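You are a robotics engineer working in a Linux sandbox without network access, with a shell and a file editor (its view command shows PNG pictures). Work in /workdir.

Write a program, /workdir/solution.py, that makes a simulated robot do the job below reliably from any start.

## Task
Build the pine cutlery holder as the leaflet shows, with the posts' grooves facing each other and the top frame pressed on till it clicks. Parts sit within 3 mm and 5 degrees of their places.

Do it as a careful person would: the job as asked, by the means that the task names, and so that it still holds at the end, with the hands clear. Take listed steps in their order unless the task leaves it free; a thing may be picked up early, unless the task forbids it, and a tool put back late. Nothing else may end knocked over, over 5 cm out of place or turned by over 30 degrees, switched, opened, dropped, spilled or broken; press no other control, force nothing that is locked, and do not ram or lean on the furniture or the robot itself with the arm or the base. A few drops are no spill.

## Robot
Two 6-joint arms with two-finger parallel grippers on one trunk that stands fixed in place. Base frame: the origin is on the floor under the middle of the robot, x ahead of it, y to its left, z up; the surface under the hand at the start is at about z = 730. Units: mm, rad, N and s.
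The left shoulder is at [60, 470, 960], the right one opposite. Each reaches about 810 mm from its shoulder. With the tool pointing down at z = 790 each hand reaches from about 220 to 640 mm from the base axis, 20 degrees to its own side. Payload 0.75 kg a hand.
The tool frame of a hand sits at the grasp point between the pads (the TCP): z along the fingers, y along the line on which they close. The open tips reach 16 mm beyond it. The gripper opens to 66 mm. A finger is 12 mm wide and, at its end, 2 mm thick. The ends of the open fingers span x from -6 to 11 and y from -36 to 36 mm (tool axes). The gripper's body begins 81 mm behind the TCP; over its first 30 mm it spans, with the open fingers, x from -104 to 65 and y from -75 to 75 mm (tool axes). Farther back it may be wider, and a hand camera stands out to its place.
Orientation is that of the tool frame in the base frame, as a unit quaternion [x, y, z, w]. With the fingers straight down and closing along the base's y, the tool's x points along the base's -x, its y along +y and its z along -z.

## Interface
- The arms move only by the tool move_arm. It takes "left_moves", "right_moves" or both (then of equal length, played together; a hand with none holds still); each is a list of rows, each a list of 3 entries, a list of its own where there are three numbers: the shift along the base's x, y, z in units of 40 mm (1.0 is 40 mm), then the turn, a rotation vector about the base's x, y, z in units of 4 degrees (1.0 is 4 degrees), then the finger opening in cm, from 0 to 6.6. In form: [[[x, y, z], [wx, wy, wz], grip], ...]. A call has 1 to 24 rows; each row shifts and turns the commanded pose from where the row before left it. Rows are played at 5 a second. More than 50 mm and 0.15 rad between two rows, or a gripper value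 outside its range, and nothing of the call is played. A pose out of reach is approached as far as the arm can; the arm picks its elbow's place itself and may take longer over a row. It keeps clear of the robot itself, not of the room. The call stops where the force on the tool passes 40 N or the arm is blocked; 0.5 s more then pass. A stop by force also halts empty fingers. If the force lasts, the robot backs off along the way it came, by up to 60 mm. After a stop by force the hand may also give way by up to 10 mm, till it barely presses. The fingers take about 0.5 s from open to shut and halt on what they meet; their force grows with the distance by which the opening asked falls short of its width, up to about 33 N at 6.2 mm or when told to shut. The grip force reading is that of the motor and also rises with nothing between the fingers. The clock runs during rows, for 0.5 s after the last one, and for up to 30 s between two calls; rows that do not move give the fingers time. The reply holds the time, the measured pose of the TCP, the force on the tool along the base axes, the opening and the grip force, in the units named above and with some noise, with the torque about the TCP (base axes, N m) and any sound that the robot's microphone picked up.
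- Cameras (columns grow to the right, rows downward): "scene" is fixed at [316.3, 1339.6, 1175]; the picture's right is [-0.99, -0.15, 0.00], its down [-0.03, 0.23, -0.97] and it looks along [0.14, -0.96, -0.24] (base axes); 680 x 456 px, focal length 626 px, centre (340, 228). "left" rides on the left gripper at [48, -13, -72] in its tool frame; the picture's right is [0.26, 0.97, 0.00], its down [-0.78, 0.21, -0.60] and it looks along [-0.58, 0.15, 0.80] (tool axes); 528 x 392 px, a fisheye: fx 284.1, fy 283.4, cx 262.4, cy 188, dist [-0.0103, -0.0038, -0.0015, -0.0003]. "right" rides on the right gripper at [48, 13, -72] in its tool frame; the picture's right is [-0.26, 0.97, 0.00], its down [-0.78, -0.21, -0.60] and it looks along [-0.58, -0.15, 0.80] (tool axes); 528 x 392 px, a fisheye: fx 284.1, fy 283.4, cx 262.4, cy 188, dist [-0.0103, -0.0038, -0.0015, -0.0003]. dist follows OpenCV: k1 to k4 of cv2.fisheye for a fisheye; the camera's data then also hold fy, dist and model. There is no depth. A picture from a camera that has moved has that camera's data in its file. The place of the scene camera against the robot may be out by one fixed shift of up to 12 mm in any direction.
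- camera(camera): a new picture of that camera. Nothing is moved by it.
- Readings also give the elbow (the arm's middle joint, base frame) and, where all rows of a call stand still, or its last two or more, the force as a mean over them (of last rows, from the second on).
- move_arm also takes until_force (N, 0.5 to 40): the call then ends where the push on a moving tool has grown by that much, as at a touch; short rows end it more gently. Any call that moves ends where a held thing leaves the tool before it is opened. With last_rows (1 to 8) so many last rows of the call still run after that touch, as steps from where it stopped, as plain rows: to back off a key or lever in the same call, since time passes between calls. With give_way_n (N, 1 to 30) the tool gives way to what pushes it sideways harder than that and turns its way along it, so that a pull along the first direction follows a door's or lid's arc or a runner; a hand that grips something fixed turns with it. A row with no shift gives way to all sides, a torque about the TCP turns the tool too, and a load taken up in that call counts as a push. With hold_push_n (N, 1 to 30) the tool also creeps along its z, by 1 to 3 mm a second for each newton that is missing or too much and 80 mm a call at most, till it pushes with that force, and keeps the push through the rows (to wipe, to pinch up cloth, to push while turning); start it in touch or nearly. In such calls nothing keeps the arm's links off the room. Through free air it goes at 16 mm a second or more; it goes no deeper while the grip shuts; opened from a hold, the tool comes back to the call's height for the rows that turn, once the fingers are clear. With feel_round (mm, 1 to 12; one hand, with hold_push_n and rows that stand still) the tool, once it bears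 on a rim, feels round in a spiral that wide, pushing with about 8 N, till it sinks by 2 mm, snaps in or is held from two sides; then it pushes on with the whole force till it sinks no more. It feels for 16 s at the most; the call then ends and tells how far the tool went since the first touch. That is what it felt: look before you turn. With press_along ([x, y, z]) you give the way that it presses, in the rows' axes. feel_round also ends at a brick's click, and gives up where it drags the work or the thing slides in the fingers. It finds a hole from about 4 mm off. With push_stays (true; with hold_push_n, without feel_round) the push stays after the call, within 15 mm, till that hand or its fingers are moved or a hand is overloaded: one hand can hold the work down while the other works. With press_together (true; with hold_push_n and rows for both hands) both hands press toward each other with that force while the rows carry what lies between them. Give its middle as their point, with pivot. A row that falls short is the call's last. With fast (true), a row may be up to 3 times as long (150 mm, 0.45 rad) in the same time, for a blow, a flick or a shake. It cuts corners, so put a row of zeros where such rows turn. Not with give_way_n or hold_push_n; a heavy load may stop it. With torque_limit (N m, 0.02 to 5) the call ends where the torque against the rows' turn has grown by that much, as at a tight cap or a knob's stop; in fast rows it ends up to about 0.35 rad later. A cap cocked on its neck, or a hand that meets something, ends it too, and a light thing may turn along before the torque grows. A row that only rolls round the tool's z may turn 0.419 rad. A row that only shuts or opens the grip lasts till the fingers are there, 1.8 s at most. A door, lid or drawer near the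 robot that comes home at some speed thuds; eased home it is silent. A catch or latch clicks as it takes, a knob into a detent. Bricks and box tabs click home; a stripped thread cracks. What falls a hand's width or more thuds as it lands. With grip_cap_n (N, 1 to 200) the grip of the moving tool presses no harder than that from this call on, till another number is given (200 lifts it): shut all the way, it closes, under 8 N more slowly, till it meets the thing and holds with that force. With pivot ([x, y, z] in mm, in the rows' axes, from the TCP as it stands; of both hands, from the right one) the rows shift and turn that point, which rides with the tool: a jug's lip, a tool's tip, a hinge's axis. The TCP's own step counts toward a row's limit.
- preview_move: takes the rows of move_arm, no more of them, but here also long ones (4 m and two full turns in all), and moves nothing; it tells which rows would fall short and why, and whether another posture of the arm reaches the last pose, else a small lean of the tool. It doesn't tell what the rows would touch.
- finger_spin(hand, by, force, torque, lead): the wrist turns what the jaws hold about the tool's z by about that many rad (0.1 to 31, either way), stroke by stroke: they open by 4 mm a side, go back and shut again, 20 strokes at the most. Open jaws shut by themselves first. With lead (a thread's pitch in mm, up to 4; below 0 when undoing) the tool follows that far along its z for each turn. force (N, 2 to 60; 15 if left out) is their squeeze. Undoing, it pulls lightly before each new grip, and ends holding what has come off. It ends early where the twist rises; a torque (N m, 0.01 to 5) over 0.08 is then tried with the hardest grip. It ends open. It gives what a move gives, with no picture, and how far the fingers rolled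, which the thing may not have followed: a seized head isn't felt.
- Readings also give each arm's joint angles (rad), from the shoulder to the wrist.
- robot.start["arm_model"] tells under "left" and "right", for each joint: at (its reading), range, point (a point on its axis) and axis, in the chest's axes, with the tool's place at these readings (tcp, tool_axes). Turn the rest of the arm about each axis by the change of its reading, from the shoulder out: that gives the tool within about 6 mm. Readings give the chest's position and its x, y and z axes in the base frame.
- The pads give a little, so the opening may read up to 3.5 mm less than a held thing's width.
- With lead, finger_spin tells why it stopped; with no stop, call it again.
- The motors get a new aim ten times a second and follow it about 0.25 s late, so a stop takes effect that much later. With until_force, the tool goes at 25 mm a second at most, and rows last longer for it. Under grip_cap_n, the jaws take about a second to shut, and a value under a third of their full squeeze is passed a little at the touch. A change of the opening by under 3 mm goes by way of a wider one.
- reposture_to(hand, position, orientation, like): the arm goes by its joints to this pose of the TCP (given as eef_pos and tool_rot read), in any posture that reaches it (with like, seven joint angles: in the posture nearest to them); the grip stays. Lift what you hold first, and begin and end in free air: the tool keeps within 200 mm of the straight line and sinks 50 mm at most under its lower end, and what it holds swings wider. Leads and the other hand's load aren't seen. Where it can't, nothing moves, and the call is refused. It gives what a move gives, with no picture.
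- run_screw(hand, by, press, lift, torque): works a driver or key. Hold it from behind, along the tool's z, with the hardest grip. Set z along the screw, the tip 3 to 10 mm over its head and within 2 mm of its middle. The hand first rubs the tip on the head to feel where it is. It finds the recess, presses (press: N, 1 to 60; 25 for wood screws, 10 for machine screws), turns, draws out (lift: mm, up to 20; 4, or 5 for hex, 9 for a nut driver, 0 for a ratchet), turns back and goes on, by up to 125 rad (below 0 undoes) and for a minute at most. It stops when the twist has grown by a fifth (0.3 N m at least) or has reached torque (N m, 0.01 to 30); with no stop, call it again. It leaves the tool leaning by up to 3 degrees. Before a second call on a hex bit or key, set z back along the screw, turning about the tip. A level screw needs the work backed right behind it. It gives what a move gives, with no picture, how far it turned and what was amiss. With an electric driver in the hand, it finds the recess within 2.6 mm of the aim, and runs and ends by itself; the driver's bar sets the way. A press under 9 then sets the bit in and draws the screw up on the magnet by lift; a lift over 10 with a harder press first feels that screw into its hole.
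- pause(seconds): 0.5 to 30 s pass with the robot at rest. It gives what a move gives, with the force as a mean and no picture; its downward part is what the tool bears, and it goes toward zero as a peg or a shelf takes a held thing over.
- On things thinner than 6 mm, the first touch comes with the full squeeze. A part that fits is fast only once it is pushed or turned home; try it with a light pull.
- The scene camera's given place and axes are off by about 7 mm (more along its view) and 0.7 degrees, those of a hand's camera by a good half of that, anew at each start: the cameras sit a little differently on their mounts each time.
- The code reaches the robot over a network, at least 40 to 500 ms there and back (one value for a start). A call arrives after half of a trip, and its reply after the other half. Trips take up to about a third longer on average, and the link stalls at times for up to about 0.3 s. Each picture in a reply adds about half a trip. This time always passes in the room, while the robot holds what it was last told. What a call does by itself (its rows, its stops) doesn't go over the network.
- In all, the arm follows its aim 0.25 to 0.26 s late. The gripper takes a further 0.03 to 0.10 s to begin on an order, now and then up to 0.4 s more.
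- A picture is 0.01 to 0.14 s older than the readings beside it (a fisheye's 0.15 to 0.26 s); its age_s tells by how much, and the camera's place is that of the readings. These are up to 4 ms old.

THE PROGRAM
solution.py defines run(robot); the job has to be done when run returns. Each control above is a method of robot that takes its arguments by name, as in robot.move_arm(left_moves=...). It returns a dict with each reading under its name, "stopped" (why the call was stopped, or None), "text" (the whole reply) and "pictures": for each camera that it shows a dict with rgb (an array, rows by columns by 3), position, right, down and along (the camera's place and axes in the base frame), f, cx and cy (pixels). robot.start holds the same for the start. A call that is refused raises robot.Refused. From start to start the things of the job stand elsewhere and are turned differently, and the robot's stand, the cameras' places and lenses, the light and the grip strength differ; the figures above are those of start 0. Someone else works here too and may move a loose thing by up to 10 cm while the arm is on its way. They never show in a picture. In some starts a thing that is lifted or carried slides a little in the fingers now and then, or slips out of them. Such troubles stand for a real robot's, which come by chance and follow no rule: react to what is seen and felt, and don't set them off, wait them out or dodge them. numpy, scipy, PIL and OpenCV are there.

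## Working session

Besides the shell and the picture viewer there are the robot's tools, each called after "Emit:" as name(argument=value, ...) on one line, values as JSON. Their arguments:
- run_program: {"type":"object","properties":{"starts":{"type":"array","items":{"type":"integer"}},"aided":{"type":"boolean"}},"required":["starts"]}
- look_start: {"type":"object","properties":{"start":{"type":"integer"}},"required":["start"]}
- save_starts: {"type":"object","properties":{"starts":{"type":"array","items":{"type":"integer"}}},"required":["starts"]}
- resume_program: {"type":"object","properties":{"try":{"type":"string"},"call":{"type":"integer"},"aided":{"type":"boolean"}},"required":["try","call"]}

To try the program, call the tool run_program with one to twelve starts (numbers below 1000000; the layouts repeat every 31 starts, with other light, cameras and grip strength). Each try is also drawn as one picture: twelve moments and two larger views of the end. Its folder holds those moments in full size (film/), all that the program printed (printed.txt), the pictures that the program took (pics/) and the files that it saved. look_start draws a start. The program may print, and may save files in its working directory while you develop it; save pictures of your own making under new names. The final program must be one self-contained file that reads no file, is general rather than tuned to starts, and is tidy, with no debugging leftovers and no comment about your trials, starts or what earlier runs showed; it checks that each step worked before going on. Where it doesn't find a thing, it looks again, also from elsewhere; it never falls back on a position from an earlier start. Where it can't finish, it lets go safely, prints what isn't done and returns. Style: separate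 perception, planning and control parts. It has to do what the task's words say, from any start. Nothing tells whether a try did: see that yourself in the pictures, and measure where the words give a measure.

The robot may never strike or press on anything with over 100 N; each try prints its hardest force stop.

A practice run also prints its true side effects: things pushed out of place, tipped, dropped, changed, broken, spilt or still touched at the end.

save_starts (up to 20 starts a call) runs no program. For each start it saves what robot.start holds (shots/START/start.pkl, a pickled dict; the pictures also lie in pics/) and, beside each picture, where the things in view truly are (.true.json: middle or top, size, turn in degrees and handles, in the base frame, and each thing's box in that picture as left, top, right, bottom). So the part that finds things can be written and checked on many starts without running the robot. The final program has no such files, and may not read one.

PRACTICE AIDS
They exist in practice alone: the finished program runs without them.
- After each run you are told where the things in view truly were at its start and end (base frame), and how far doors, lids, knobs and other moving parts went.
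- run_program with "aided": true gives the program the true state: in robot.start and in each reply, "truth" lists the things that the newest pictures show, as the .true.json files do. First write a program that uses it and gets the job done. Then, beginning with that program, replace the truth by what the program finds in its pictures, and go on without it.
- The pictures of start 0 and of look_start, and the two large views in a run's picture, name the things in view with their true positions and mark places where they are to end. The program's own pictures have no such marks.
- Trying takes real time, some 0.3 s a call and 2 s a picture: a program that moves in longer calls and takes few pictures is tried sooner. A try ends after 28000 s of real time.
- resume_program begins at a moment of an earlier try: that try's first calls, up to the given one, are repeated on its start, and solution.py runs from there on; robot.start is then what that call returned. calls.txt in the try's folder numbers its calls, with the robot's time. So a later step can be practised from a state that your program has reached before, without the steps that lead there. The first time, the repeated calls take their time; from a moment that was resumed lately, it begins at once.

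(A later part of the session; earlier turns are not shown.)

```bash
cd /workdir && cat dev/src/d_planning.py
```

```text
# ======================================================================================
# Planning
# ======================================================================================

JOINT_LOW, JOINT_HIGH = np.array([-2.9, -1.7, .57, -2.9, .45, -2.9]), np.array([2.9, 1.19, 2.9, 2.9, 2.1, 2.9])
EASY_REACH = 585.0
TRAVEL_Z = TABLE_Z + POST_FOOT + DOWEL_TOP + 25     # whatever travels stays above this height
FINGER_ROOM = 11.0                                  # between an open finger and the part that it takes


def reaches(side, tools):
    joints = joints_for(side, tools)
    return ((joints > JOINT_LOW) & (joints < JOINT_HIGH)).all(-1)


def strain(wrist):
    """The cost of having the wrist that far from the shoulder."""
    distance = np.linalg.norm(wrist, axis=-1)
    return (np.maximum(0, distance - 560) / 40) ** 2 + np.maximum(0, distance - 588) / 6


def lifted(side, tool, height):
    """The tool raised, and drawn in towards the shoulder where the arm would not reach otherwise."""
    wrist = wrist_of(side, raised(tool, height))
    limit, out = max(EASY_REACH, np.linalg.norm(wrist_of(side, tool))), np.linalg.norm(wrist[:2])
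    excess = max(0, out - np.sqrt(limit ** 2 - wrist[2] ** 2))
    return pose((*(-wrist[:2] * excess / out), height)) @ tool


def view_of(side, target, swing=0.0, distance=330.0):
    """A pose from which the hand's camera sees a point in the part of its picture that the fingers leave free."""
    ahead = carry(camera_mount(side), distance * np.array([0, -.24, .97]))
    heading = bearing(side, target) + swing - SIGN[side] * 15 * DEG
    tools = [hand_pose(target, heading, lean * DEG) @ pose(-ahead) for lean in range(0, 36, 5)]
    tools = [lifted(side, tool, max(0, TRAVEL_Z + 30 - tool[2, 3])) for tool in tools]
    return min(tools, key=lambda tool: strain(wrist_of(side, tool)))


class Grasps:
    """The ways to hold a shape: the tool's poses in its frame, the widths between the pads, and costs.

    Each is given by the point at which the tool's axis meets the shape's top, the headings, how deep
    the fingertips go, and the width. All come with every lean that the part allows.
    """

    def __init__(self, ways, most_lean, lift_out):
        options = [(hand_pose(point, heading * DEG, lean * DEG) @ pose((-2, 0, depth - 16)), width,
                    (lean / 25) ** 2 * (1 if lean > 0 else 1.5) + extra)
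                   for point, headings, depth, width, extra in ways for heading in headings
                   for lean in range(-30, most_lean + 1, 5)]
        self.tools, self.widths, self.costs = (np.array(column) for column in zip(*options))
        self.lift_out = lift_out


GRASPS = {POST: Grasps([((0, 0, 86), (0, 90, 180, 270), 16, 18, 0)], 45, 20),
          WIDE_PANEL: Grasps([((x, 0, PANEL_HEIGHT), (0, 180), 26, 6, 0) for x in (-30, 30)], 30, 25),
          NARROW_PANEL: Grasps([((0, 0, PANEL_HEIGHT), (0, 180), 26, 6, 0)], 30, 25),
          FRAME: Grasps([((0, 0, 28), (90, 270), 21, 12, 0), ((0, 0, 28), (0, 180), 13, 54, .5)], 30, 12)}


def opening_for(width):
    return min(66.0, width + 2 * FINGER_ROOM)


@functools.cache
def gripper_faces(opening):
    """The gripper's convex pieces as their faces' planes, and all their corners."""
    pieces = sum(gripper_pieces(opening), [])
    return [np.unique(ConvexHull(piece).equations.round(3), axis=0) for piece in pieces], np.concatenate(pieces)


def gaps_to(tools, opening, cloud):
    """How near the gripper comes to each point of a cloud in any of the poses."""
    local = (cloud - tools[:, None, :3, 3]) @ tools[:, :3, :3]
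    near = (np.abs(local - (-25, 0, -105)) < (115, 90, 135)).all(2)
    gaps = np.full(near.shape, np.inf)
    gaps[near] = np.min([(local[near] @ faces[:, :3].T + faces[:, 3]).max(1) for faces in gripper_faces(opening)[0]], axis=0)
    return gaps.min(0)


class Transfer:
    """One way to take a part to a place: by which arm, with which grasp, into which slot."""

    def __init__(self, side, part, place, slot, index, cost):
        self.side, self.part, self.place, self.slot, self.cost = side, part, place, slot, cost
        self.grasp, self.width = GRASPS[part.shape].tools[index], GRASPS[part.shape].widths[index]
        self.blockers = None


class Push:
    """A push with the shut fingertips against a side of the base, and how the base should go under it."""

    GYRATION, TIP_RADIUS, TIP_HEIGHT, RUN_UP = 70.0, 8.0, 11.0, 12.0

    def __init__(self, normal, depth, offset, length):
        self.normal = normal
        self.point = -depth * normal + offset * np.cross(Z, normal)
        lever = np.cross(self.point, normal)[2] / self.GYRATION
        travel = length / (1 + lever ** 2) / 4
        half = upright(0, 0, 0, travel * lever / self.GYRATION / 2)
        self.motion = np.array([np.linalg.matrix_power(half @ pose(travel * normal) @ half, k) for k in range(5)])

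    def track(self, base):
        """Where the fingers' axis passes the height of the base's top, from the run-up to the end."""
        centre = self.point - self.TIP_RADIUS * self.normal + BASE_THICKNESS * Z
        return np.r_[[carry(base, centre - self.RUN_UP * self.normal)], carry(base @ self.motion, centre[None])[:, 0]]

    def tools(self, base, heading, lean):
        tips = 16 - (BASE_THICKNESS - self.TIP_HEIGHT - 5 * np.sin(abs(lean))) / np.cos(lean)
        return np.array([hand_pose(point, heading, lean) @ pose((-3, 0, -tips)) for point in self.track(base)])


PUSHES = [Push(sign * normal, depth, offset, length)
          for normal, depth, offsets in ((X, 80, (-42, -20, 0, 20, 42)), (Y, 55, (-66, -42, -20, 0, 20, 42, 66)))
          for sign in (-1, 1) for offset in offsets for length in (15, 30, 55, 90)]
BASE_RIM = np.array([(x, y, 0) for x in np.linspace(-80, 80, 9) for y in np.linspace(-55, 55, 7) if abs(x) == 80 or abs(y) == 55])
BOARD_CORNERS = np.array([(145 * i, 135 * j, 0) for i, j in CORNERS])


class Planner:
    """Chooses transfers and pushes for the kit as it stands.

    The strip of table that the boards and the base cover at first is the room to work in: in front of
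    it the table may end, and behind it other things stand.
    """

    def __init__(self, kit):
        self.kit, self.scene = kit, kit.scene
        covered = np.concatenate([carry(self.scene.pose(board), BOARD_CORNERS) for board in kit.boards]
                                 + [carry(self.scene.pose(kit.base), BASE_RIM)])
        self.front, self.back = covered[:, 0].min(), covered[:, 0].max()

    # ---- keeping clear

    def obstacles(self, places=()):
        """A cloud of points on all that stands on the table or is to fill the places, and each point's owner."""
        things = [(body, carry(self.scene.pose(body), body.shape.skin)) for body in self.scene.bodies() if body.parent not in SIDES]
        things += [(place, carry(self.scene.pose(self.kit.base) @ place.slots[0], place.shape.skin)) for place in places]
        return np.concatenate([cloud for _, cloud in things]), np.repeat([owner for owner, _ in things], [len(cloud) for _, cloud in things])

    def in_room(self, tools, opening):
        x, _, z = carry(tools, gripper_faces(opening)[1]).reshape(-1, 3).T
        height = z - TABLE_Z
        return height.min() > 2 and (x - self.back < np.where(height < 90, 45, 75 + .5 * height)).all()

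    def blockers(self, side, tools, opening, obstacles, margin=5.0):
        """What is in the gripper's way in these poses and as it rises from the first and the last; None is the room."""
        tools = np.array(list(tools) + [lifted(side, tools[end], height) for end in {0, len(tools) - 1} for height in (20, 45, 75)])
        cloud, owners = obstacles
        return set(owners[gaps_to(tools, opening, cloud) < margin]) | (set() if self.in_room(tools, opening) else {None})

    # ---- transfers

    def pick_costs(self, side, part):
        grasps = GRASPS[part.shape]
        tools = self.scene.pose(part) @ grasps.tools
        clear = raised(tools, grasps.lift_out)
        return np.where(reaches(side, tools) & reaches(side, clear), grasps.costs + strain(wrist_of(side, clear)), np.inf)

    def transfers(self, part, place):
        """All that the arms can reach, cheapest first."""
        options = []
        for side, slot in itertools.product(SIDES, place.slots):
            tools = self.scene.pose(self.kit.base) @ slot @ GRASPS[part.shape].tools
            high = raised(tools, place.hover)
            twist = np.abs(joints_for(side, high)[:, 5]) + np.abs(joints_for(side, self.scene.pose(part) @ GRASPS[part.shape].tools)[:, 5])
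            costs = self.pick_costs(side, part) + strain(wrist_of(side, high)) + .02 * twist ** 2
            options += [Transfer(side, part, place, slot, index, costs[index])
                        for index in np.flatnonzero(reaches(side, tools) & reaches(side, high) & np.isfinite(costs))]
        return sorted(options, key=lambda transfer: transfer.cost)

    def is_free(self, transfer, obstacles, absent):
        if transfer.blockers is None:
            side, opening = transfer.side, opening_for(transfer.width)
            ends = self.scene.pose(transfer.part), self.scene.pose(self.kit.base) @ transfer.slot
            transfer.blockers = set().union(*(self.blockers(side, [end @ transfer.grasp], opening, obstacles) for end in ends))
        return transfer.blockers <= absent

    def plan_step(self, places):
        """The cheapest sequence of transfers that fills these places, or None."""
        parts, obstacles = self.kit.spare(places[0].shape), self.obstacles(places)
        options = {pair: self.transfers(*pair) for pair in itertools.product(parts, places)}

        @functools.cache
        def finish(taken, empty):
            outcomes = [(np.inf if empty else 0, [])]
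            for part, place in [(part, place) for part, place in options if part not in taken and place in empty]:
                absent = taken | empty | {part}
                transfer = next((option for option in options[part, place] if self.is_free(option, obstacles, absent)), None)
                if transfer:
                    cost, rest = finish(taken | {part}, empty - {place})
                    far = np.linalg.norm(carry(self.scene.pose(self.kit.base), transfer.slot[:3, 3]) - SHOULDER[transfer.side])
                    outcomes.append((cost + transfer.cost - 1e-4 * far * len(empty), [transfer] + rest))
            return min(outcomes, key=lambda outcome: outcome[0])

        return finish(frozenset(), frozenset(places))[1] or None

    # ---- pushing the base within reach

    def awkwardness(self, bases):
        """For each pose of the base, about what the transfers that are left would cost."""
        total = np.zeros(len(bases))
        for places in self.kit.steps_left():
            parts = self.kit.spare(places[0].shape)
            if len(parts) < len(places):
                continue
            costs = np.full((len(parts), len(places), len(bases)), 99.0)
            for side in SIDES:
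                picks = np.array([self.pick_costs(side, part) for part in parts])
                useful = picks.min(0) < 6
                for k, slot in [(k, slot) for k, place in enumerate(places) for slot in place.slots if useful.any()]:
                    tools = raised(slot, places[k].hover) @ GRASPS[places[k].shape].tools[useful]
                    wrists = carry(bases, tools[:, :3, 3] - HAND * tools[:, :3, 2]) - SHOULDER[side]
                    backward = ((tools[:, :3, 0] @ bases[:, :2, :3].transpose(0, 2, 1)) * wrists[..., :2]).sum(2) > 350
                    costs[:, k] = np.minimum(costs[:, k], (picks[:, None, useful] + strain(wrists) + 9 * backward).min(2))
            total += np.min([sum(costs[part, k] for k, part in enumerate(order))
                             for order in itertools.permutations(range(len(parts)), len(places))], axis=0)
        return total

    def crowding(self, bases):
        """The cost of the base coming near a board or the front of the table."""
        rims = carry(bases, BASE_RIM)
        gaps = [(np.abs(carry(invert(self.scene.pose(board)), rims)[..., :2]) - BOARD_CORNERS[2, :2]).max(2).min(1) - 7
                for board in self.kit.boards] + [rims[..., 0].min(1) - self.front]
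        return .01 * (np.minimum(gaps, 0) ** 2).sum(0)

    def push_by(self, push, obstacles):
        """The arm and the tool's poses for a push, or None if no arm can make it."""
        base, options = self.scene.pose(self.kit.base), []
        for side, swing, lean in itertools.product(SIDES, range(-150, 151, 30), range(-30, 41, 10)):
            tools = push.tools(base, bearing(side, base[:3, 3]) + swing * DEG, lean * DEG)
            if reaches(side, tools).all():
                options.append(((lean / 25) ** 2 + (swing / 120) ** 2 + strain(wrist_of(side, tools)).max(), side, tools))
        others = tuple(column[obstacles[1] != self.kit.base] for column in obstacles)
        return next(((side, tools) for _, side, tools in sorted(options, key=lambda option: option[0])
                     if not self.blockers(side, tools, 0.0, others, margin=10)), None)

    def plan_push(self, depth=4, beam=50, effort=.3):
        """The first push of the best short series, with its arm and poses; None if the base is best left alone."""
        motions = np.array([push.motion[1:] for push in PUSHES])
        points = np.array([push.point for push in PUSHES])
        bases, spent, firsts = self.scene.pose(self.kit.base)[None], np.zeros(1), None
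        stay, merits = (self.awkwardness(bases) + self.crowding(bases))[0], np.full(len(PUSHES), np.inf)
        for _ in range(depth):
            paths = (bases[:, None, None] @ motions).reshape(-1, 4, 4, 4)
            far = np.min([np.linalg.norm((carry(bases, points) - SHOULDER[side])[..., :2], axis=2) for side in SIDES], axis=0)
            spent = (spent[:, None] + effort + (np.maximum(0, far - 640) / 30) ** 2).ravel() \
                + self.crowding(paths.reshape(-1, 4, 4)).reshape(-1, 4).max(1)
            bases, firsts = paths[:, -1], np.arange(len(PUSHES)) if firsts is None else np.repeat(firsts, len(PUSHES))
            order = np.argsort(spent)
            cells = np.round(np.c_[bases[:, :2, 3] / 8, bases[:, :2, 0] * 10][order])
            keep = order[np.unique(cells, axis=0, return_index=True)[1]]
            keep = keep[spent[keep] < stay]
            if not len(keep):
                break
            totals = spent[keep] + self.awkwardness(bases[keep])
            np.minimum.at(merits, firsts[keep], totals)
            keep = keep[np.argsort(totals)[:beam]]
            bases, spent, firsts = bases[keep], spent[keep], firsts[keep]
        obstacles = self.obstacles()
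        for index in np.argsort(merits)[:(merits < stay - effort).sum()]:
            way = self.push_by(PUSHES[index], obstacles)
            if way:
                return PUSHES[index], *way
        return None


class Aim:
    """Where to try a fit next, given that the pictures may be a little off and which tries were blocked."""

    def __init__(self, place, play=.55):
        self.mates, self.play = place.mates, play
        random = np.random.default_rng(1)
        scale = np.where(np.arange(600) < 450, 1, 2.6)[:, None]
        self.guesses = random.normal(size=(600, 3)) * (.35, .35, .3 / max(np.abs(self.mates).max(), 30)) * scale
        self.weights = np.ones(len(self.guesses))

    def worst(self, misses):
        """How far the worst mate is off, for misses in x, y and yaw."""
        return np.abs(misses[..., None, :2] + misses[..., None, 2:] * self.mates[:, 1::-1] * (-1, 1)).max((-1, -2))

    def chance(self, misses, blur):
        return 1 / (1 + np.exp(np.clip((self.worst(misses) - self.play) / blur, -30, 30)))

    def blocked_at(self, miss):
        self.weights *= 1 - .8 * self.chance(miss - self.guesses, .08)

    def best(self):
        tries = np.r_[np.zeros((1, 3)), self.guesses[::3]]
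        return tries[(self.chance(tries[:, None] - self.guesses, .2) @ self.weights).argmax()]
```

```bash
cd /workdir && cat dev/src/e_control.py dev/src/f_job.py
```

```text
# ======================================================================================
# Control
# ======================================================================================

STIFFNESS = np.array([60, 240, 220, 45, 70, 12]) * 1e3      # N mm for each rad that a joint is pushed aside
FRICTION = np.array([4, 11, 7, 2, 1.5, 3.5]) * 1e-3         # rad by which a joint trails its aim
LEVERS = np.array([500, 500, 400, 280, 280, 230])           # about how many mm the hand moves for each rad
SLACK = 13.0                                                # mm of command that friction swallows between down and up
NO_FORCE = np.zeros(3)


class Trouble(Exception):
    """A step went wrong in a way that may be put right by trying anew."""


def sag(side, joints):
    """How far the arm's weight turns each joint from its aim."""
    tool, axes, _ = arm_chain(side, joints)
    hand = axes @ np.cross(tool[:3, 2], -Z)
    fore, upper = np.sin(joints[1] + joints[2]), np.sin(joints[1] + .197)
    return 1e-3 * np.array([0, 17 * upper + 10 * fore, 8 * fore + 4 * hand[2], 6 * hand[3], 8 * hand[4], 0])


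def command_for(side, joints, way=0.0, force=NO_FORCE):
    """The command that holds the soft joints at these readings, as they move that way and the fingertips push."""
    tool, axes, points = arm_chain(side, joints)
    give = np.cross(axes, carry(tool, 16 * Z) - points) @ force / STIFFNESS
    return tool_at(side, joints + FRICTION * way - sag(side, joints) + give)


class Hands:
    """Moves the arms by poses as they truly are, and takes their pictures.

    The robot takes steps of its command and never tells the command itself, so that is kept here and
    set right by where the arms come to rest.
    """

    def __init__(self, robot, scene):
        self.robot, self.scene, self.reply = robot, scene, robot.start
        self.command = {side: command_for(side, scene.joints[side]) for side in SIDES}
        self.grip, self.white = dict.fromkeys(SIDES, 66.0), dict.fromkeys(SIDES)
        self.clicks = 0

    def call(self, name, **arguments):
        self.reply = getattr(self.robot, name)(**arguments)
        self.scene.joints = {side: read_joints(self.reply, side) for side in SIDES}
        self.clicks += self.reply['text'].count('click')

    def picture(self, side):
        picture = Picture(self.robot.camera(camera=side)['pictures'][side], self.reply, side, self.white[side])
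        self.white[side] = picture.white
        self.scene.take_in(picture)
        return picture

    def width(self, side):
        return self.reply[side + '_grip_width']

    def readings_for(self, side, tool):
        return joints_for(side, tool) - self.scene.offsets[side]

    # ---- rows

    def rows_to(self, side, target):
        """The rows of move_arm that take the command to a pose."""
        command = self.command[side]
        shift, spin = target[:3, 3] - command[:3, 3], turn_vector(target[:3, :3] @ command[:3, :3].T)
        count = int(1 + max(np.linalg.norm(shift) / 48, np.linalg.norm(spin) / .145))
        shift, spin = np.round(shift / count / 40, 3), np.round(spin / count / (4 * DEG), 3)
        self.command[side] = pose(command[:3, 3] + 40 * count * shift, turn(4 * DEG * count * spin) @ command[:3, :3])
        return [[shift.tolist(), spin.tolist(), self.grip[side] / 10]] * count

    def play(self, side, *legs):
        """Plays lists of commands, in as few calls as will not break a list in two."""
        batches = [[]]
        for leg in legs:
            rows = [row for target in leg for row in self.rows_to(side, target)]
            if batches[-1] and len(batches[-1]) + len(rows) > 24:
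                batches.append([])
            batches[-1] += rows
        for rows in [batch[start:start + 24] for batch in batches for start in range(0, len(batch), 24)]:
            self.call('move_arm', **{side + '_moves': rows})
            if self.reply['stopped'] or 'out of reach' in self.reply['text']:
                self.command[side] = tool_at(side, self.scene.joints[side])
                raise Trouble(f"the {side} arm's move ended early: {self.reply['stopped'] or 'out of reach'}")

    def set_grip(self, side, opening):
        self.grip[side] = opening
        self.play(side, [self.command[side]])

    # ---- moves through the air

    def reposture(self, side, tool):
        """A move by the robot's own planner, after which the command is known for certain."""
        joints = self.readings_for(side, tool)
        command = command_for(side, joints)
        self.call('reposture_to', hand=side, position=command[:3, 3].tolist(), like=np.insert(joints, 2, 0).tolist(),
                  orientation=Rotation.from_matrix(command[:3, :3]).as_quat().tolist())
        self.command[side] = command

    def paced(self, side, tools, speed):
        """Readings along a way through the poses that starts and ends softly, by about so many mm a row."""
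        joints = np.array([self.readings_for(side, tool) for tool in tools])
        marks = np.r_[0, np.cumsum(np.abs(np.diff(joints, axis=0) * LEVERS).max(1) + 1e-6)]
        stations = (1 - np.cos(np.linspace(0, np.pi, int(2.9 + marks[-1] / speed))[1:])) / 2 * marks[-1]
        return np.array([np.interp(stations, marks, column) for column in joints.T]).T

    def follow(self, side, *legs, force=NO_FORCE, learn=.7):
        """Takes the joints along lists of readings, leading each in the way that it has to go."""
        commands, last, way = [], self.scene.joints[side], np.zeros(6)
        for leg in legs:
            commands.append([])
            for joints in leg:
                moving = np.abs(joints - last) * LEVERS > .6
                way, last = np.where(moving, np.sign(joints - last), way), np.where(moving, joints, last)
                commands[-1].append(command_for(side, joints, way, force))
        commands[-1] += 2 * commands[-1][-1:] + [command_for(side, joints, .3 * way, force)]
        self.play(side, *commands)
        missed = learn * np.abs(way) * (self.scene.joints[side] - joints)
        self.command[side] = self.command[side] @ invert(tool_at(side, joints)) @ tool_at(side, joints + missed)

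    def glide(self, side, tool, speed=15.0, **options):
        start = self.scene.pose(side)
        self.follow(side, self.paced(side, [blend(start, tool, share) for share in np.linspace(0, 1, 6)], speed), **options)

    def travel(self, side, tool, hang=25.0):
        """Up, across and down, with what hangs so far below the TCP passing over all that stands on the table."""
        up, down = ([lifted(side, end, height) for height in np.linspace(0, max(0, TRAVEL_Z + hang - end[2, 3]), 6)]
                    for end in (self.scene.pose(side), tool))
        legs = [leg for leg in (up, [up[-1], down[-1]], down[::-1]) if leg[0] is up[-1] or leg[0][2, 3] != leg[-1][2, 3]]
        self.follow(side, *[self.paced(side, leg, 28) for leg in legs])

    # ---- moves in touch

    def run_up(self, side):
        """The side from which a dab comes in."""
        return about_z(bearing(side, self.command[side][:3, 3])) @ (-5, -6.5, 0)

    def dab_command(self, side, tool):
        """The command with which a dab should end at this pose."""
        joints = self.readings_for(side, tool)
        before = self.readings_for(side, pose(self.run_up(side) + 8 * Z) @ tool)
        return command_for(side, joints, np.clip((joints - before) / FRICTION, -1, 1))

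    def dab(self, side, target, lift):
        """Goes up, swings out and in again, and comes straight down to a command.

        Friction then acts alike each time, so that the miss of one dab corrects the next.
        """
        top = raised(target, lift + SLACK)
        up = raised(self.command[side], top[2, 3] - self.command[side][2, 3])
        spin = turn_vector(top[:3, :3] @ up[:3, :3].T)
        aside = pose(top[:3, 3] + self.run_up(side), turn(-1.2 * DEG * (np.abs(spin) > .05 * DEG)) @ top[:3, :3])
        self.play(side, [up, up, aside, aside, top, top]
                  + [blend(top, target, share) for share in np.linspace(0, 1, int(2 + (lift + SLACK) / 6))[1:]])

    def shift_height(self, side, change, speed=4.0):
        """Moves the command straight up or down."""
        heights = np.linspace(0, change, int(2 + abs(change) / speed))[1:]
        self.play(side, [raised(self.command[side], height) for height in heights])


# ======================================================================================
# The job
# ======================================================================================

PARKED = {side: hand_pose((250, 470 * SIGN[side], 1080)) for side in SIDES}
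OUTLOOKS = [(300, 330), (220, 200), (380, 200), (220, 440), (380, 440)]
ALL_ROUND, HALF_ROUND = np.arange(0, 360, 10) * DEG, np.arange(0, 180, 10) * DEG


class Job:
    def __init__(self, robot):
        self.scene = Scene({side: read_joints(robot.start, side) for side in SIDES})
        self.hands, self.kit = Hands(robot, self.scene), Kit(self.scene)
        self.planner, self.out = None, set(SIDES)

    # ---- looking

    def look(self, side, *heads):
        """Takes a picture and fits these things to it, with all that stands on them."""
        picture = self.hands.picture(side)
        self.scene.fit([picture], [body for head in heads for body in self.scene.family(head)])
        return picture

    def shows(self, picture, body):
        runs, edges, tint = self.scene.support([picture], body)
        return runs > 12 and edges > .45 and edges + tint > 1.15

    def use(self, side):
        """Gets the other arm out of this one's way."""
        if OTHER[side] in self.out:
            self.hands.travel(OTHER[side], PARKED[OTHER[side]])
        self.out = {side}

    def nearer_side(self, point):
        return min(SIDES, key=lambda side: np.linalg.norm(point - SHOULDER[side]))

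    def view(self, side, point, swing=0.0, distance=330.0):
        self.use(side)
        self.hands.travel(side, view_of(side, point, swing, distance))
        self.hands.set_grip(side, 66)
        return self.look(side, *self.kit.boards)

    def search(self, body, centre, radius, yaws, side=None, tilt=.1):
        """Finds a loose thing near a point, looking from several sides if need be."""
        first = side or self.nearer_side(centre)
        self.scene.forget(body)
        for side, swing, distance in ((first, 0, 330), (first, 35, 380), (first, -35, 380), (OTHER[first], 0, 380)):
            if self.scene.locate([self.view(side, centre, swing * DEG, distance)], body, centre, radius, yaws, tilt=tilt):
                return
        raise Trouble(f'the {body.name} was not found')

    def survey(self):
        for side in SIDES:
            self.hands.reposture(side, hand_pose((OUTLOOKS[0][0], OUTLOOKS[0][1] * SIGN[side], 1080)))
        for side, board in zip(SIDES, self.kit.boards):
            for k, (x, y) in enumerate(OUTLOOKS):
                if k:
                    self.use(side)
                    self.hands.travel(side, hand_pose((x, y * SIGN[side], 1080)))
                picture = self.hands.picture(side)
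                self.scene.fit_mount(picture)
                middle = np.array([x + 120, (y - 50) * SIGN[side], TABLE_Z])
                if self.scene.locate([picture], board, middle, 180, ALL_ROUND, grid=20, blur=6):
                    break
            else:
                raise Trouble(f'the {board.name} was not found')
        self.search(self.kit.base, np.mean([self.scene.pose(board)[:3, 3] for board in self.kit.boards], axis=0) + 20 * X, 130, HALF_ROUND)
        self.search(self.kit.frame, carry(self.scene.pose(self.kit.boards[1]), np.array([80, 20, BOARD_THICKNESS])), 120, HALF_ROUND, tilt=2.5)
        self.planner = Planner(self.kit)

    # ---- bringing the base within reach

    def bring_base(self):
        base, hands = self.kit.base, self.hands
        for _ in range(12):
            plan = self.planner.plan_push()
            if not plan:
                return
            push, side, tools = plan
            self.use(side)
            hands.set_grip(side, 0)
            hands.travel(side, raised(tools[0], 30))
            hands.glide(side, tools[0], 8)
            way = tools[-1][:3, 3] - tools[0][:3, 3]
            hands.follow(side, hands.paced(side, tools, 6), force=way / np.linalg.norm(way), learn=0)
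            hands.glide(side, pose(-8 * way / np.linalg.norm(way) + 4 * Z) @ self.scene.pose(side), learn=0)
            expected = self.scene.pose(base) @ push.motion[-1]
            self.search(base, expected[:3, 3], 48, yaw_of(expected) + np.arange(-40, 41, 10) * DEG, side)

    # ---- taking a part to its place

    def pick(self, transfer):
        side, part, hands, scene = transfer.side, transfer.part, self.hands, self.scene
        grasp = lambda: scene.pose(part) @ transfer.grasp
        self.use(side)
        hands.grip[side] = opening_for(transfer.width)
        hands.travel(side, lifted(side, grasp(), 60))
        if not self.shows(self.look(side, part.root()), part):
            raise Trouble(f'the {transfer.place.name} is not where it was')
        for attempt in range(4):
            hands.glide(side, grasp(), 9)
            self.look(side, part.root())
            if np.abs(offset(grasp(), scene.pose(side)) / (2.5, 1.2, 3, DEG, 2 * DEG, DEG)).max() < 1:
                break
        hands.set_grip(side, 0)
        if not -3.8 < hands.width(side) - transfer.width < 1.5:
            raise Trouble(f'the fingers shut to {hands.width(side)} mm on the {transfer.place.name}')
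        scene.hand_over(part, side, spread(1.2, .7, 1.5, 1.5))
        hands.glide(side, raised(scene.pose(side), GRASPS[part.shape].lift_out), 5, learn=0)
        self.look(side, part)

    def miss(self, transfer):
        """The part's shift and turn from its seat."""
        return offset(self.kit.seat(transfer.place, transfer.slot), self.scene.pose(transfer.part))

    def tool_for(self, transfer, height, aim=(0, 0, 0)):
        """The tool's pose that has the held part so high above its seat, off by x, y and yaw."""
        return self.kit.seat(transfer.place, transfer.slot) @ upright(aim[0], aim[1], height, aim[2]) @ invert(transfer.part.local)

    def watch(self, transfer, give=1.0):
        """Looks at the held part and the holder, which may have given way since the last look."""
        self.scene.loosen(transfer.part, give * spread(.2, .2, .3, .15))
        self.scene.loosen(self.kit.base, give * spread(.4, 0, 0, .3))
        for part in self.kit.filled.values():
            self.scene.loosen(part, spread(.1, .02, .08, .15))
        picture = self.look(transfer.side, self.kit.base, transfer.part)
        for body in (self.kit.base, transfer.part):
            if not self.shows(picture, body):
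                raise Trouble(f'the {body.name} is not where it should be')

    def carry_over(self, transfer):
        side, place = transfer.side, transfer.place
        hang = self.scene.pose(side)[2, 3] - self.scene.pose(transfer.part)[2, 3]
        self.hands.travel(side, lifted(side, self.tool_for(transfer, place.hover), 18), hang)
        self.watch(transfer, give=4)
        self.hands.glide(side, self.tool_for(transfer, place.hover), 6)
        self.watch(transfer)

    def corrected(self, transfer, command, aim, gain):
        """A dab's command, changed by what the part missed its aim by. Turns too small for the arm are left out."""
        side, miss = transfer.side, self.miss(transfer)
        now, wanted = self.scene.pose(side), self.tool_for(transfer, miss[2], aim)
        spin = turn_vector(wanted[:3, :3] @ now[:3, :3].T)
        spin *= gain * (np.abs(spin) > (.8 * DEG, .8 * DEG, .3 / max(np.abs(transfer.place.mates).max(), 15)))
        foot, goal = (carry(tool, transfer.part.local[:3, 3]) for tool in (now, wanted))
        shift = gain * (goal - foot) - np.cross(spin, foot - now[:3, 3])
        return pose(command[:3, 3] + shift * (1, 1, 0), turn(spin) @ command[:3, :3])

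    def enter(self, transfer):
        """Dabs the part gently on the mouth of its fit, correcting each time, till it goes in."""
        side, place, hands, aim = transfer.side, transfer.place, self.hands, Aim(transfer.place)
        command = hands.dab_command(side, self.tool_for(transfer, place.mouth + 3))
        hands.dab(side, command, place.hover - place.mouth - 3)
        self.watch(transfer)
        command = raised(command, -min(self.miss(transfer)[2] - place.mouth, 6) - 4.5)
        for attempt in range(20):
            command = self.corrected(transfer, command, aim.best(), .7 if attempt else 1)
            hands.dab(side, command, place.hover - place.mouth + 4.5)
            self.watch(transfer)
            miss = self.miss(transfer)
            if miss[2] < place.mouth - 1:
                hands.shift_height(side, -4, 2)
                self.watch(transfer)
                if self.miss(transfer)[2] < place.mouth - 4:
                    return
            aim.blocked_at(miss[[0, 1, 5]])
        raise Trouble(f'the {place.name} did not go in')

    def push_home(self, transfer):
        side, lag, stride = transfer.side, 0.0, 12
        while lag < 4:
            height = self.miss(transfer)[2]
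            step = min(stride, height + 7 - lag)
            self.hands.shift_height(side, -step)
            lag, stride = lag + step - (height - self.miss(transfer)[2]), 26
        self.watch(transfer, give=2)
        self.hands.shift_height(side, lag + SLACK / 2, 8)

    def release(self, transfer):
        side, part = transfer.side, transfer.part
        self.hands.set_grip(side, opening_for(transfer.width))
        self.scene.hand_over(part, self.kit.base, spread(.3, 1, .5, .5))
        self.kit.filled[transfer.place] = part
        self.hands.glide(side, lifted(side, self.scene.pose(side), 55), 10, learn=0)
        self.look(side, self.kit.base)

    def fit_part(self, transfer):
        self.pick(transfer)
        self.carry_over(transfer)
        self.enter(transfer)
        self.push_home(transfer)
        self.release(transfer)

    def build(self):
        self.survey()
        self.bring_base()
        while self.kit.steps_left():
            self.fit_part(self.planner.plan_step(self.kit.steps_left()[0])[0])


def run(robot):
    Job(robot).build()
```

```bash
cd /workdir && cat dev/hooks.py dev/hook.py dev/lib.py dev/tools.py dev/build.py dev/t21.py; cat runs/015_start20/printed.txt | head -150
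```

```text
# dev instrumentation: logging, overlays, checkpoints
import os, traceback
def extra(o): return [l[:150] for l in o['text'].split('\n') if l.strip() and not l.startswith(('left_','right_','time','chest','left joints','right joints')) and 'stops so far' not in l]
class Dev: ims=[]; sheets=0; robot=None; job=None; quiet=open('detail.txt','w')
def log(*a): print(f"[{Dev.robot.n} t{Dev.job.hands.reply['time']:.0f}]",*a,file=Dev.quiet,flush=True)
def say(*a): log(*a); print(f"[{Dev.robot.n} t{Dev.job.hands.reply['time']:.0f}]",*a)
def f6(v): return ' '.join(f'{x:.2f}' for x in np.r_[v[:3],v[3:]/DEG])
def flush_ims(force=False):
    if len(Dev.ims)>=12 or (force and Dev.ims): sheet(Dev.ims,4,f'ov{Dev.sheets:02d}.jpg'); Dev.sheets+=1; Dev.ims=[]
def hook(cls,name,after=None,before=None):
    f=getattr(cls,name)
    def g(self,*a,**k):
        if before: before(self,*a,**k)
        r=f(self,*a,**k)
        if after: after(self,r,*a,**k)
        return r
    setattr(cls,name,g)
def sup(S,p,b): r,e,t=S.support([p],b); return f'{b.name}:{r}/{e:.2f}/{t:.2f}'
def a_look(j,p,side,*heads):
    who=sys._getframe(2).f_code.co_name; Dev.pic=p
    Dev.ims.append(draw(j.scene,p,1,text=f'{Dev.robot.n} {who}')); flush_ims()
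    if who!='watch': log('look',who,f'ov{Dev.sheets}',*[sup(j.scene,p,h) for h in heads if h.known])
hook(Job,'look',a_look)
def a_locate(S,r,ps,body,*a,**k):
    log('locate',body.name,r,*([f6(offset(pose(),S.pose(body))),sup(S,ps[0],body)] if r else [])); Dev.ims.append(draw(S,ps[0],1,text=f'{Dev.robot.n} locate {body.name} {r}')); flush_ims()
hook(Scene,'locate',a_locate)
def a_watch(j,r,t,**k):
    o=j.hands.reply
    log(' ',sys._getframe(2).f_code.co_name,'seen',f6(j.miss(t)),'| read',Dev.read,'| held',f6(offset(invert(t.grasp),t.part.local)),'| F',np.round(o[t.side+'_contact_force']),sup(j.scene,Dev.pic,t.part),sup(j.scene,Dev.pic,j.kit.base))
hook(Job,'watch',a_watch,lambda j,t,**k:setattr(Dev,'read',' '.join(f'{x:.1f}' for x in j.miss(t)[:3])))
def a_push(P,r,**k):
    b=P.scene.pose(P.kit.base)
    say('base',b[:2,3].round(),round(yaw_of(b)/DEG),f'cost {P.awkwardness(b[None])[0]:.1f}',*(['push',r[1],lean_of(r[2][0]),'at',r[0].point[:2],'->',(b@r[0].motion[-1])[:2,3].round(),round(yaw_of(b@r[0].motion[-1])/DEG)] if r else []))
hook(Planner,'plan_push',a_push)
def b_fit(j,t): checkpoint(j); Dev.dabs=0; log('==',t.place.name,t.side,t.part.name,'lean',lean_of(t.grasp),'slot',t.slot[:2,3],f'cost {t.cost:.1f}')
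def a_fit(j,r,t): say(t.place.name,t.side[0],lean_of(t.grasp),'dabs',Dev.dabs,'final',f6(offset(t.slot,t.part.local)),sup(j.scene,Dev.pic,t.part))
hook(Job,'fit_part',a_fit,b_fit)
hook(Hands,'dab',lambda *a:setattr(Dev,'dabs',Dev.dabs+1))
hook(Hands,'set_grip',lambda h,r,side,o: o==0 and log('shut',h.width(side),h.reply[side+'_grasp_force']))
PLACES=sum(LEAFLET,[])
def checkpoint(j):
    S=j.scene; nm=lambda p:p.name if isinstance(p,Body) else p
    pickle.dump(dict(nodes=[(nm(n.parent),n.local,n.known) for n in S.nodes],S={k:v for k,v in vars(S).items() if k in('joints','joints_seen','offsets','covariance')},
        H={k:v for k,v in vars(j.hands).items() if k not in('robot','scene','reply')},filled={PLACES.index(p):b.name for p,b in j.kit.filled.items()},
        P={k:v for k,v in vars(j.planner).items() if k not in('kit','scene')},J={k:v for k,v in vars(j).items() if k not in('scene','hands','kit','planner')},time=j.hands.reply['time'],n=Dev.robot.n),open(f'cp{Dev.robot.n}.pkl','wb'))
def load_checkpoint(j,fn):
    d=pickle.load(open(fn,'rb')); S=j.scene; B={n.name:n for n in S.nodes}
    for n,(p,l,k) in zip(S.nodes,d['nodes']): n.parent,n.local,n.known=B.get(p,p),l,k
    vars(S).update(d['S']); vars(j.hands).update(d['H']); vars(j).update(d['J']); j.kit.filled={PLACES[i]:B[n] for i,n in d['filled'].items()}
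    j.planner=Planner(j.kit); vars(j.planner).update(d['P']); return d
class Spy2(Spy):
    def __getattr__(self,name):
        f=getattr(self.r,name)
        def g(**a):
            o=f(**a); self.n+=1; self.log.append((name,a,{k:v for k,v in o.items() if k!='pictures'}))
            if name!='camera' and (extra(o) or o['stopped']): say('   !',o['stopped'] or '',extra(o))
            return o
        return g
def run(robot):
    Dev.robot=robot=Spy2(robot); robot.log=[]; Dev.job=j=Job(robot); t=time.time()
    try:
        if robot.start['time']>1:
            d=load_checkpoint(j,open('/workdir/dev/resume.txt').read().strip()); robot.n=d['n']; say('resumed',d['time'])
            j.survey=j.bring_base=lambda:None
        globals().get('experiment',Job.build)(j)
    except Exception: say(traceback.format_exc()[-900:])
    finally: flush_ims(True); robot.dump(); say(f'end, real {time.time()-t:.0f}s cpu {time.process_time():.0f}s')
exec(open('/workdir/dev/tools.py').read())
exec(open('/workdir/dev/hooks.py').read())
"""dev: all of src in this namespace, plus drawing and truth helpers"""
import glob as _g, pickle, json, sys, time
for _f in sorted(_g.glob('/workdir/dev/src/*.py')): exec(compile(open(_f).read(),_f,'exec'))
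exec(open('/workdir/dev/tools.py').read())
import pickle, json, time, sys
np.set_printoptions(suppress=True,precision=2,linewidth=200)
def sheet(ims,cols,fn,scale=1.0):
    ims=[cv2.resize(i,None,fx=scale,fy=scale,interpolation=cv2.INTER_AREA if scale<1 else cv2.INTER_CUBIC) for i in ims]
    h=max(i.shape[0] for i in ims);w=max(i.shape[1] for i in ims); rows=(len(ims)+cols-1)//cols
    o=np.zeros((h*rows,w*cols,3),np.uint8)
    for k,i in enumerate(ims): o[k//cols*h:k//cols*h+i.shape[0],k%cols*w:k%cols*w+i.shape[1]]=i
    cv2.imwrite(fn,o[...,::-1])
def draw(scene,pic,sc=1.5,gamma=.7,crop=None,text='',dots=True):
    im=(255*(pic.rgb/255.)**gamma).astype(np.uint8); im[~pic.clear,2]=np.minimum(im[~pic.clear,2].astype(int)+40,255)
    x0,y0,x1,y1=crop or (0,0,im.shape[1],im.shape[0])
    im=cv2.resize(im[y0:y1,x0:x1],None,fx=sc,fy=sc,interpolation=cv2.INTER_CUBIC)
    for b in scene.bodies() if dots else ():
        i=scene.in_sight(pic,b,b.shape.points)
        for u in pic.project(carry(scene.sighting(pic,b)[0],b.shape.points[i])):
            cv2.circle(im,tuple((((u-[x0,y0]+.5)*sc-.5)*16).astype(int)),8,(0,255,0),-1,cv2.LINE_AA,4)
    cv2.putText(im,text,(4,14),0,.5,(255,255,0),1)
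    return im
def truth(s):
    T={}
    for c in ['scene','left','right']:
        for t in json.load(open(f'/workdir/shots/{s%31}/pics/000_{c}.true.json'))['things']: T[(t['name'],tuple(t['centre']))]=t
    return list(T.values())
def shot(s): return pickle.load(open(f'/workdir/shots/{s}/start.pkl','rb'))
def tpose(t):
    T=upright(t['centre'][0],t['centre'][1],t['foot_top_z'][0],t['yaw']*DEG)
    if t['name']=='wide panel': T[:3,3]-=2.5*T[:3,1]
    return T
def six(T): return np.r_[T[:3,3],turn_vector(T[:3,:3])/DEG]
def kit_scene(o):
    S=Scene({s:read_joints(o,s) for s in SIDES}); B={}
    for n,sh,rack in(('post board',POST_BOARD,POST_RACK),('panel board',PANEL_BOARD,PANEL_RACK)):
        B[n]=S.add(n,sh)
        for k,(p,x,y,yaw) in enumerate(rack):
            nm={POST:'post',WIDE_PANEL:'wide',NARROW_PANEL:'narrow'}[p]+str(k); B[nm]=S.add(nm,p)
            S.put(B[nm],B[n],upright(x,y,BOARD_THICKNESS,yaw),spread(.7,.2,.4,.7))
    B['pine base']=S.add('pine base',BASE); B['top frame']=S.add('top frame',FRAME)
    return S,B
def extra(o): return [l for l in o['text'].split('\n') if l.strip() and not l.startswith(('left_','right_','time','chest','left joints','right joints'))]
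class Spy:
    """wraps the robot: logs all calls"""
    def __init__(self,robot): self.r=robot; self.start=robot.start; self.Refused=robot.Refused; self.log=[('start',{},robot.start)]; self.n=0
    def __getattr__(self,name):
        f=getattr(self.r,name)
        def g(**a):
            o=f(**a); self.n+=1; self.log.append((name,a,o))
            if name!='camera' and (extra(o) or o['stopped']): print('   !',self.n,o.get('time'),o['stopped'],extra(o))
            return o
        return g
    def dump(self): pickle.dump(self.log,open('log.pkl','wb'))
def replay(fn):
    """yield (n,name,args,reply,side,cmdpose,[row poses]) with the command reconstructed"""
    log=pickle.load(open(fn,'rb')); cmd={}; out=[]
    for n,(name,a,o) in enumerate(log):
        if name=='reposture_to':
            cmd[a['hand']]=pose(a['position'],Rotation.from_quat(a['orientation']).as_matrix()); out.append((n,name,a,o,a['hand'],cmd[a['hand']],[]))
        if name=='move_arm':
          for side in SIDES:
            if side+'_moves' not in a or cmd.get(side) is None: continue
            T=cmd[side]; ps=[]
            for s,w,g in a[side+'_moves']:
                T=pose(T[:3,3]+40*np.array(s),turn(np.array(w)*4*DEG)@T[:3,:3]); ps.append(T)
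            cmd[side]=T
            if o['stopped'] or 'out of reach' in o['text'] or 'hold_push_n' in a: cmd[side]=None
            else: out.append((n,name,a,o,side,T,ps))
    return out
def which(robot):
    return min(range(31),key=lambda s:np.linalg.norm(np.r_[shot(s)['left_eef_pos'],shot(s)['right_eef_pos']]-np.r_[robot.start['left_eef_pos'],robot.start['right_eef_pos']]))
def plot(series,w=700,h=450,title=''):
    im=np.full((h,w,3),255,np.uint8); al=np.concatenate([np.array(s) for s in series]); lo,hi=al.min(0),al.max(0)
    f=lambda p:(int(30+(p[0]-lo[0])/(hi[0]-lo[0]+1e-9)*(w-50)),int(h-25-(p[1]-lo[1])/(hi[1]-lo[1]+1e-9)*(h-50)))
    for s,c in zip(series,[(255,0,0),(0,130,0),(0,0,255),(0,0,0)]):
        for a,b in zip(s,s[1:]): cv2.line(im,f(a),f(b),c,1); cv2.circle(im,f(b),2,c,-1)
    cv2.putText(im,f'{title} x {lo[0]:.1f}..{hi[0]:.1f} y {lo[1]:.1f}..{hi[1]:.1f}',(5,15),0,.5,(0,0,0)); return im
def true_kit(st):
    T=[t for t in truth(st) if 'foot_top_z' in t]; TT={t['name']:tpose(t) for t in T}
    if 'panel board' not in TT: TT['panel board']=upright(505,-190,730,-np.pi/2)
    if 'post board' not in TT: TT['post board']=upright(348,188,730,-85*DEG)
    S=Scene({s:joints_for(s,hand_pose([300,330*SIGN[s],1080])) for s in SIDES}); K=Kit(S)
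    for b,n in((K.base,'pine base'),(K.frame,'top frame'),(K.boards[0],'post board'),(K.boards[1],'panel board')): S.put(b,None,TT[n],np.ones(6))
    return S,K
def lean_of(g): return round(float(np.arctan2(-g[2,0],-g[2,2])/DEG))
import sys,glob
def source(extra=()):
    return ''.join(open(f).read() for f in sorted(glob.glob('/workdir/dev/src/*.py'))+list(extra))
if __name__=='__main__':
    open('/workdir/solution.py','w').write(source(sys.argv[1:]).rstrip()+'\n')
from lib import *
rng=np.random.default_rng(int(sys.argv[1]))
for st in (map(int,sys.argv[2:]) if sys.argv[2:] else range(31)):
    S,K=true_kit(st); P=Planner(K); t=time.time(); s=f'{st:2d} {P.awkwardness(K.base.local[None])[0]:5.1f} '
    for n in range(12):
        r=P.plan_push()
        if not r: break
        push,side,tools=r; m=push.motion[-1]
        K.base.local=K.base.local@upright(*(m[:2,3]*rng.normal(.9,.1)+rng.normal(0,2,2)),0,yaw_of(m)*rng.normal(1,.2)+rng.normal(0,.04)); s+=f'{side[0]}{lean_of(tools[0])} '
    b=K.base.local; s+=f'-> {b[:2,3].round()} {wrap(yaw_of(b),np.pi)/DEG:.0f} cost {P.awkwardness(b[None])[0]:.1f} crowd {P.crowding(b[None])[0]:.1f} ({time.time()-t:.0f}s) |'; t=time.time()
    for places in K.steps_left():
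        plan=P.plan_step(places)
        if not plan: s+=' NONE'; plan=[Transfer('left',p,pl,pl.slots[0],0,0) for p,pl in zip(K.spare(places[0].shape),places)]
        else: s+=' '+','.join(f'{x.side[0]}{lean_of(x.grasp)}' for x in plan)
        for x in plan: S.put(x.part,K.base,x.slot,np.ones(6)); K.filled[x.place]=x.part
    print(s,f'({time.time()-t:.1f}s)',flush=True)
[12 t24] base [363.  32.] 172 cost 1.9 push left 10 at [-80.   0.] -> [274.  45.] 172
[24 t58] base [282.  43.] 174 cost 0.5
[55 t105] corner post l 0 dabs 3 final 1.66 0.52 -1.08 0.27 -0.51 -0.14 part 3:140/0.84/0.73
[80 t148] corner post l 0 dabs 2 final 0.32 -0.16 -1.27 -0.03 -0.14 0.00 part 2:88/0.93/0.78
[106 t188] corner post l 0 dabs 2 final -0.42 1.78 -1.26 1.17 0.32 0.23 part 4:94/0.83/0.59
[133 t232] corner post l 0 dabs 2 final -1.78 -0.71 -0.48 -0.32 0.51 -0.18 part 1:64/0.78/0.56
[190 t331] Traceback (most recent call last):
  File "<string>", line 65, in run
  File "solution.py", line 1451, in build
    self.fit_part(self.planner.plan_step(self.kit.steps_left()[0])[0])
    ~~~~~~~~~~~~~^^^^^^^^^^^^^^^^^^^^^^^^^^^^^^^^^^^^^^^^^^^^^^^^^^^^^
  File "<string>", line 14, in g
  File "solution.py", line 1443, in fit_part
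    self.enter(transfer)
    ~~~~~~~~~~^^^^^^^^^^
  File "solution.py", line 1420, in enter
    raise Trouble(f'the {place.name} did not go in')
<run_path>.Trouble: the wide panel did not go in

[190 t331] end, real 372s cpu 20s
```

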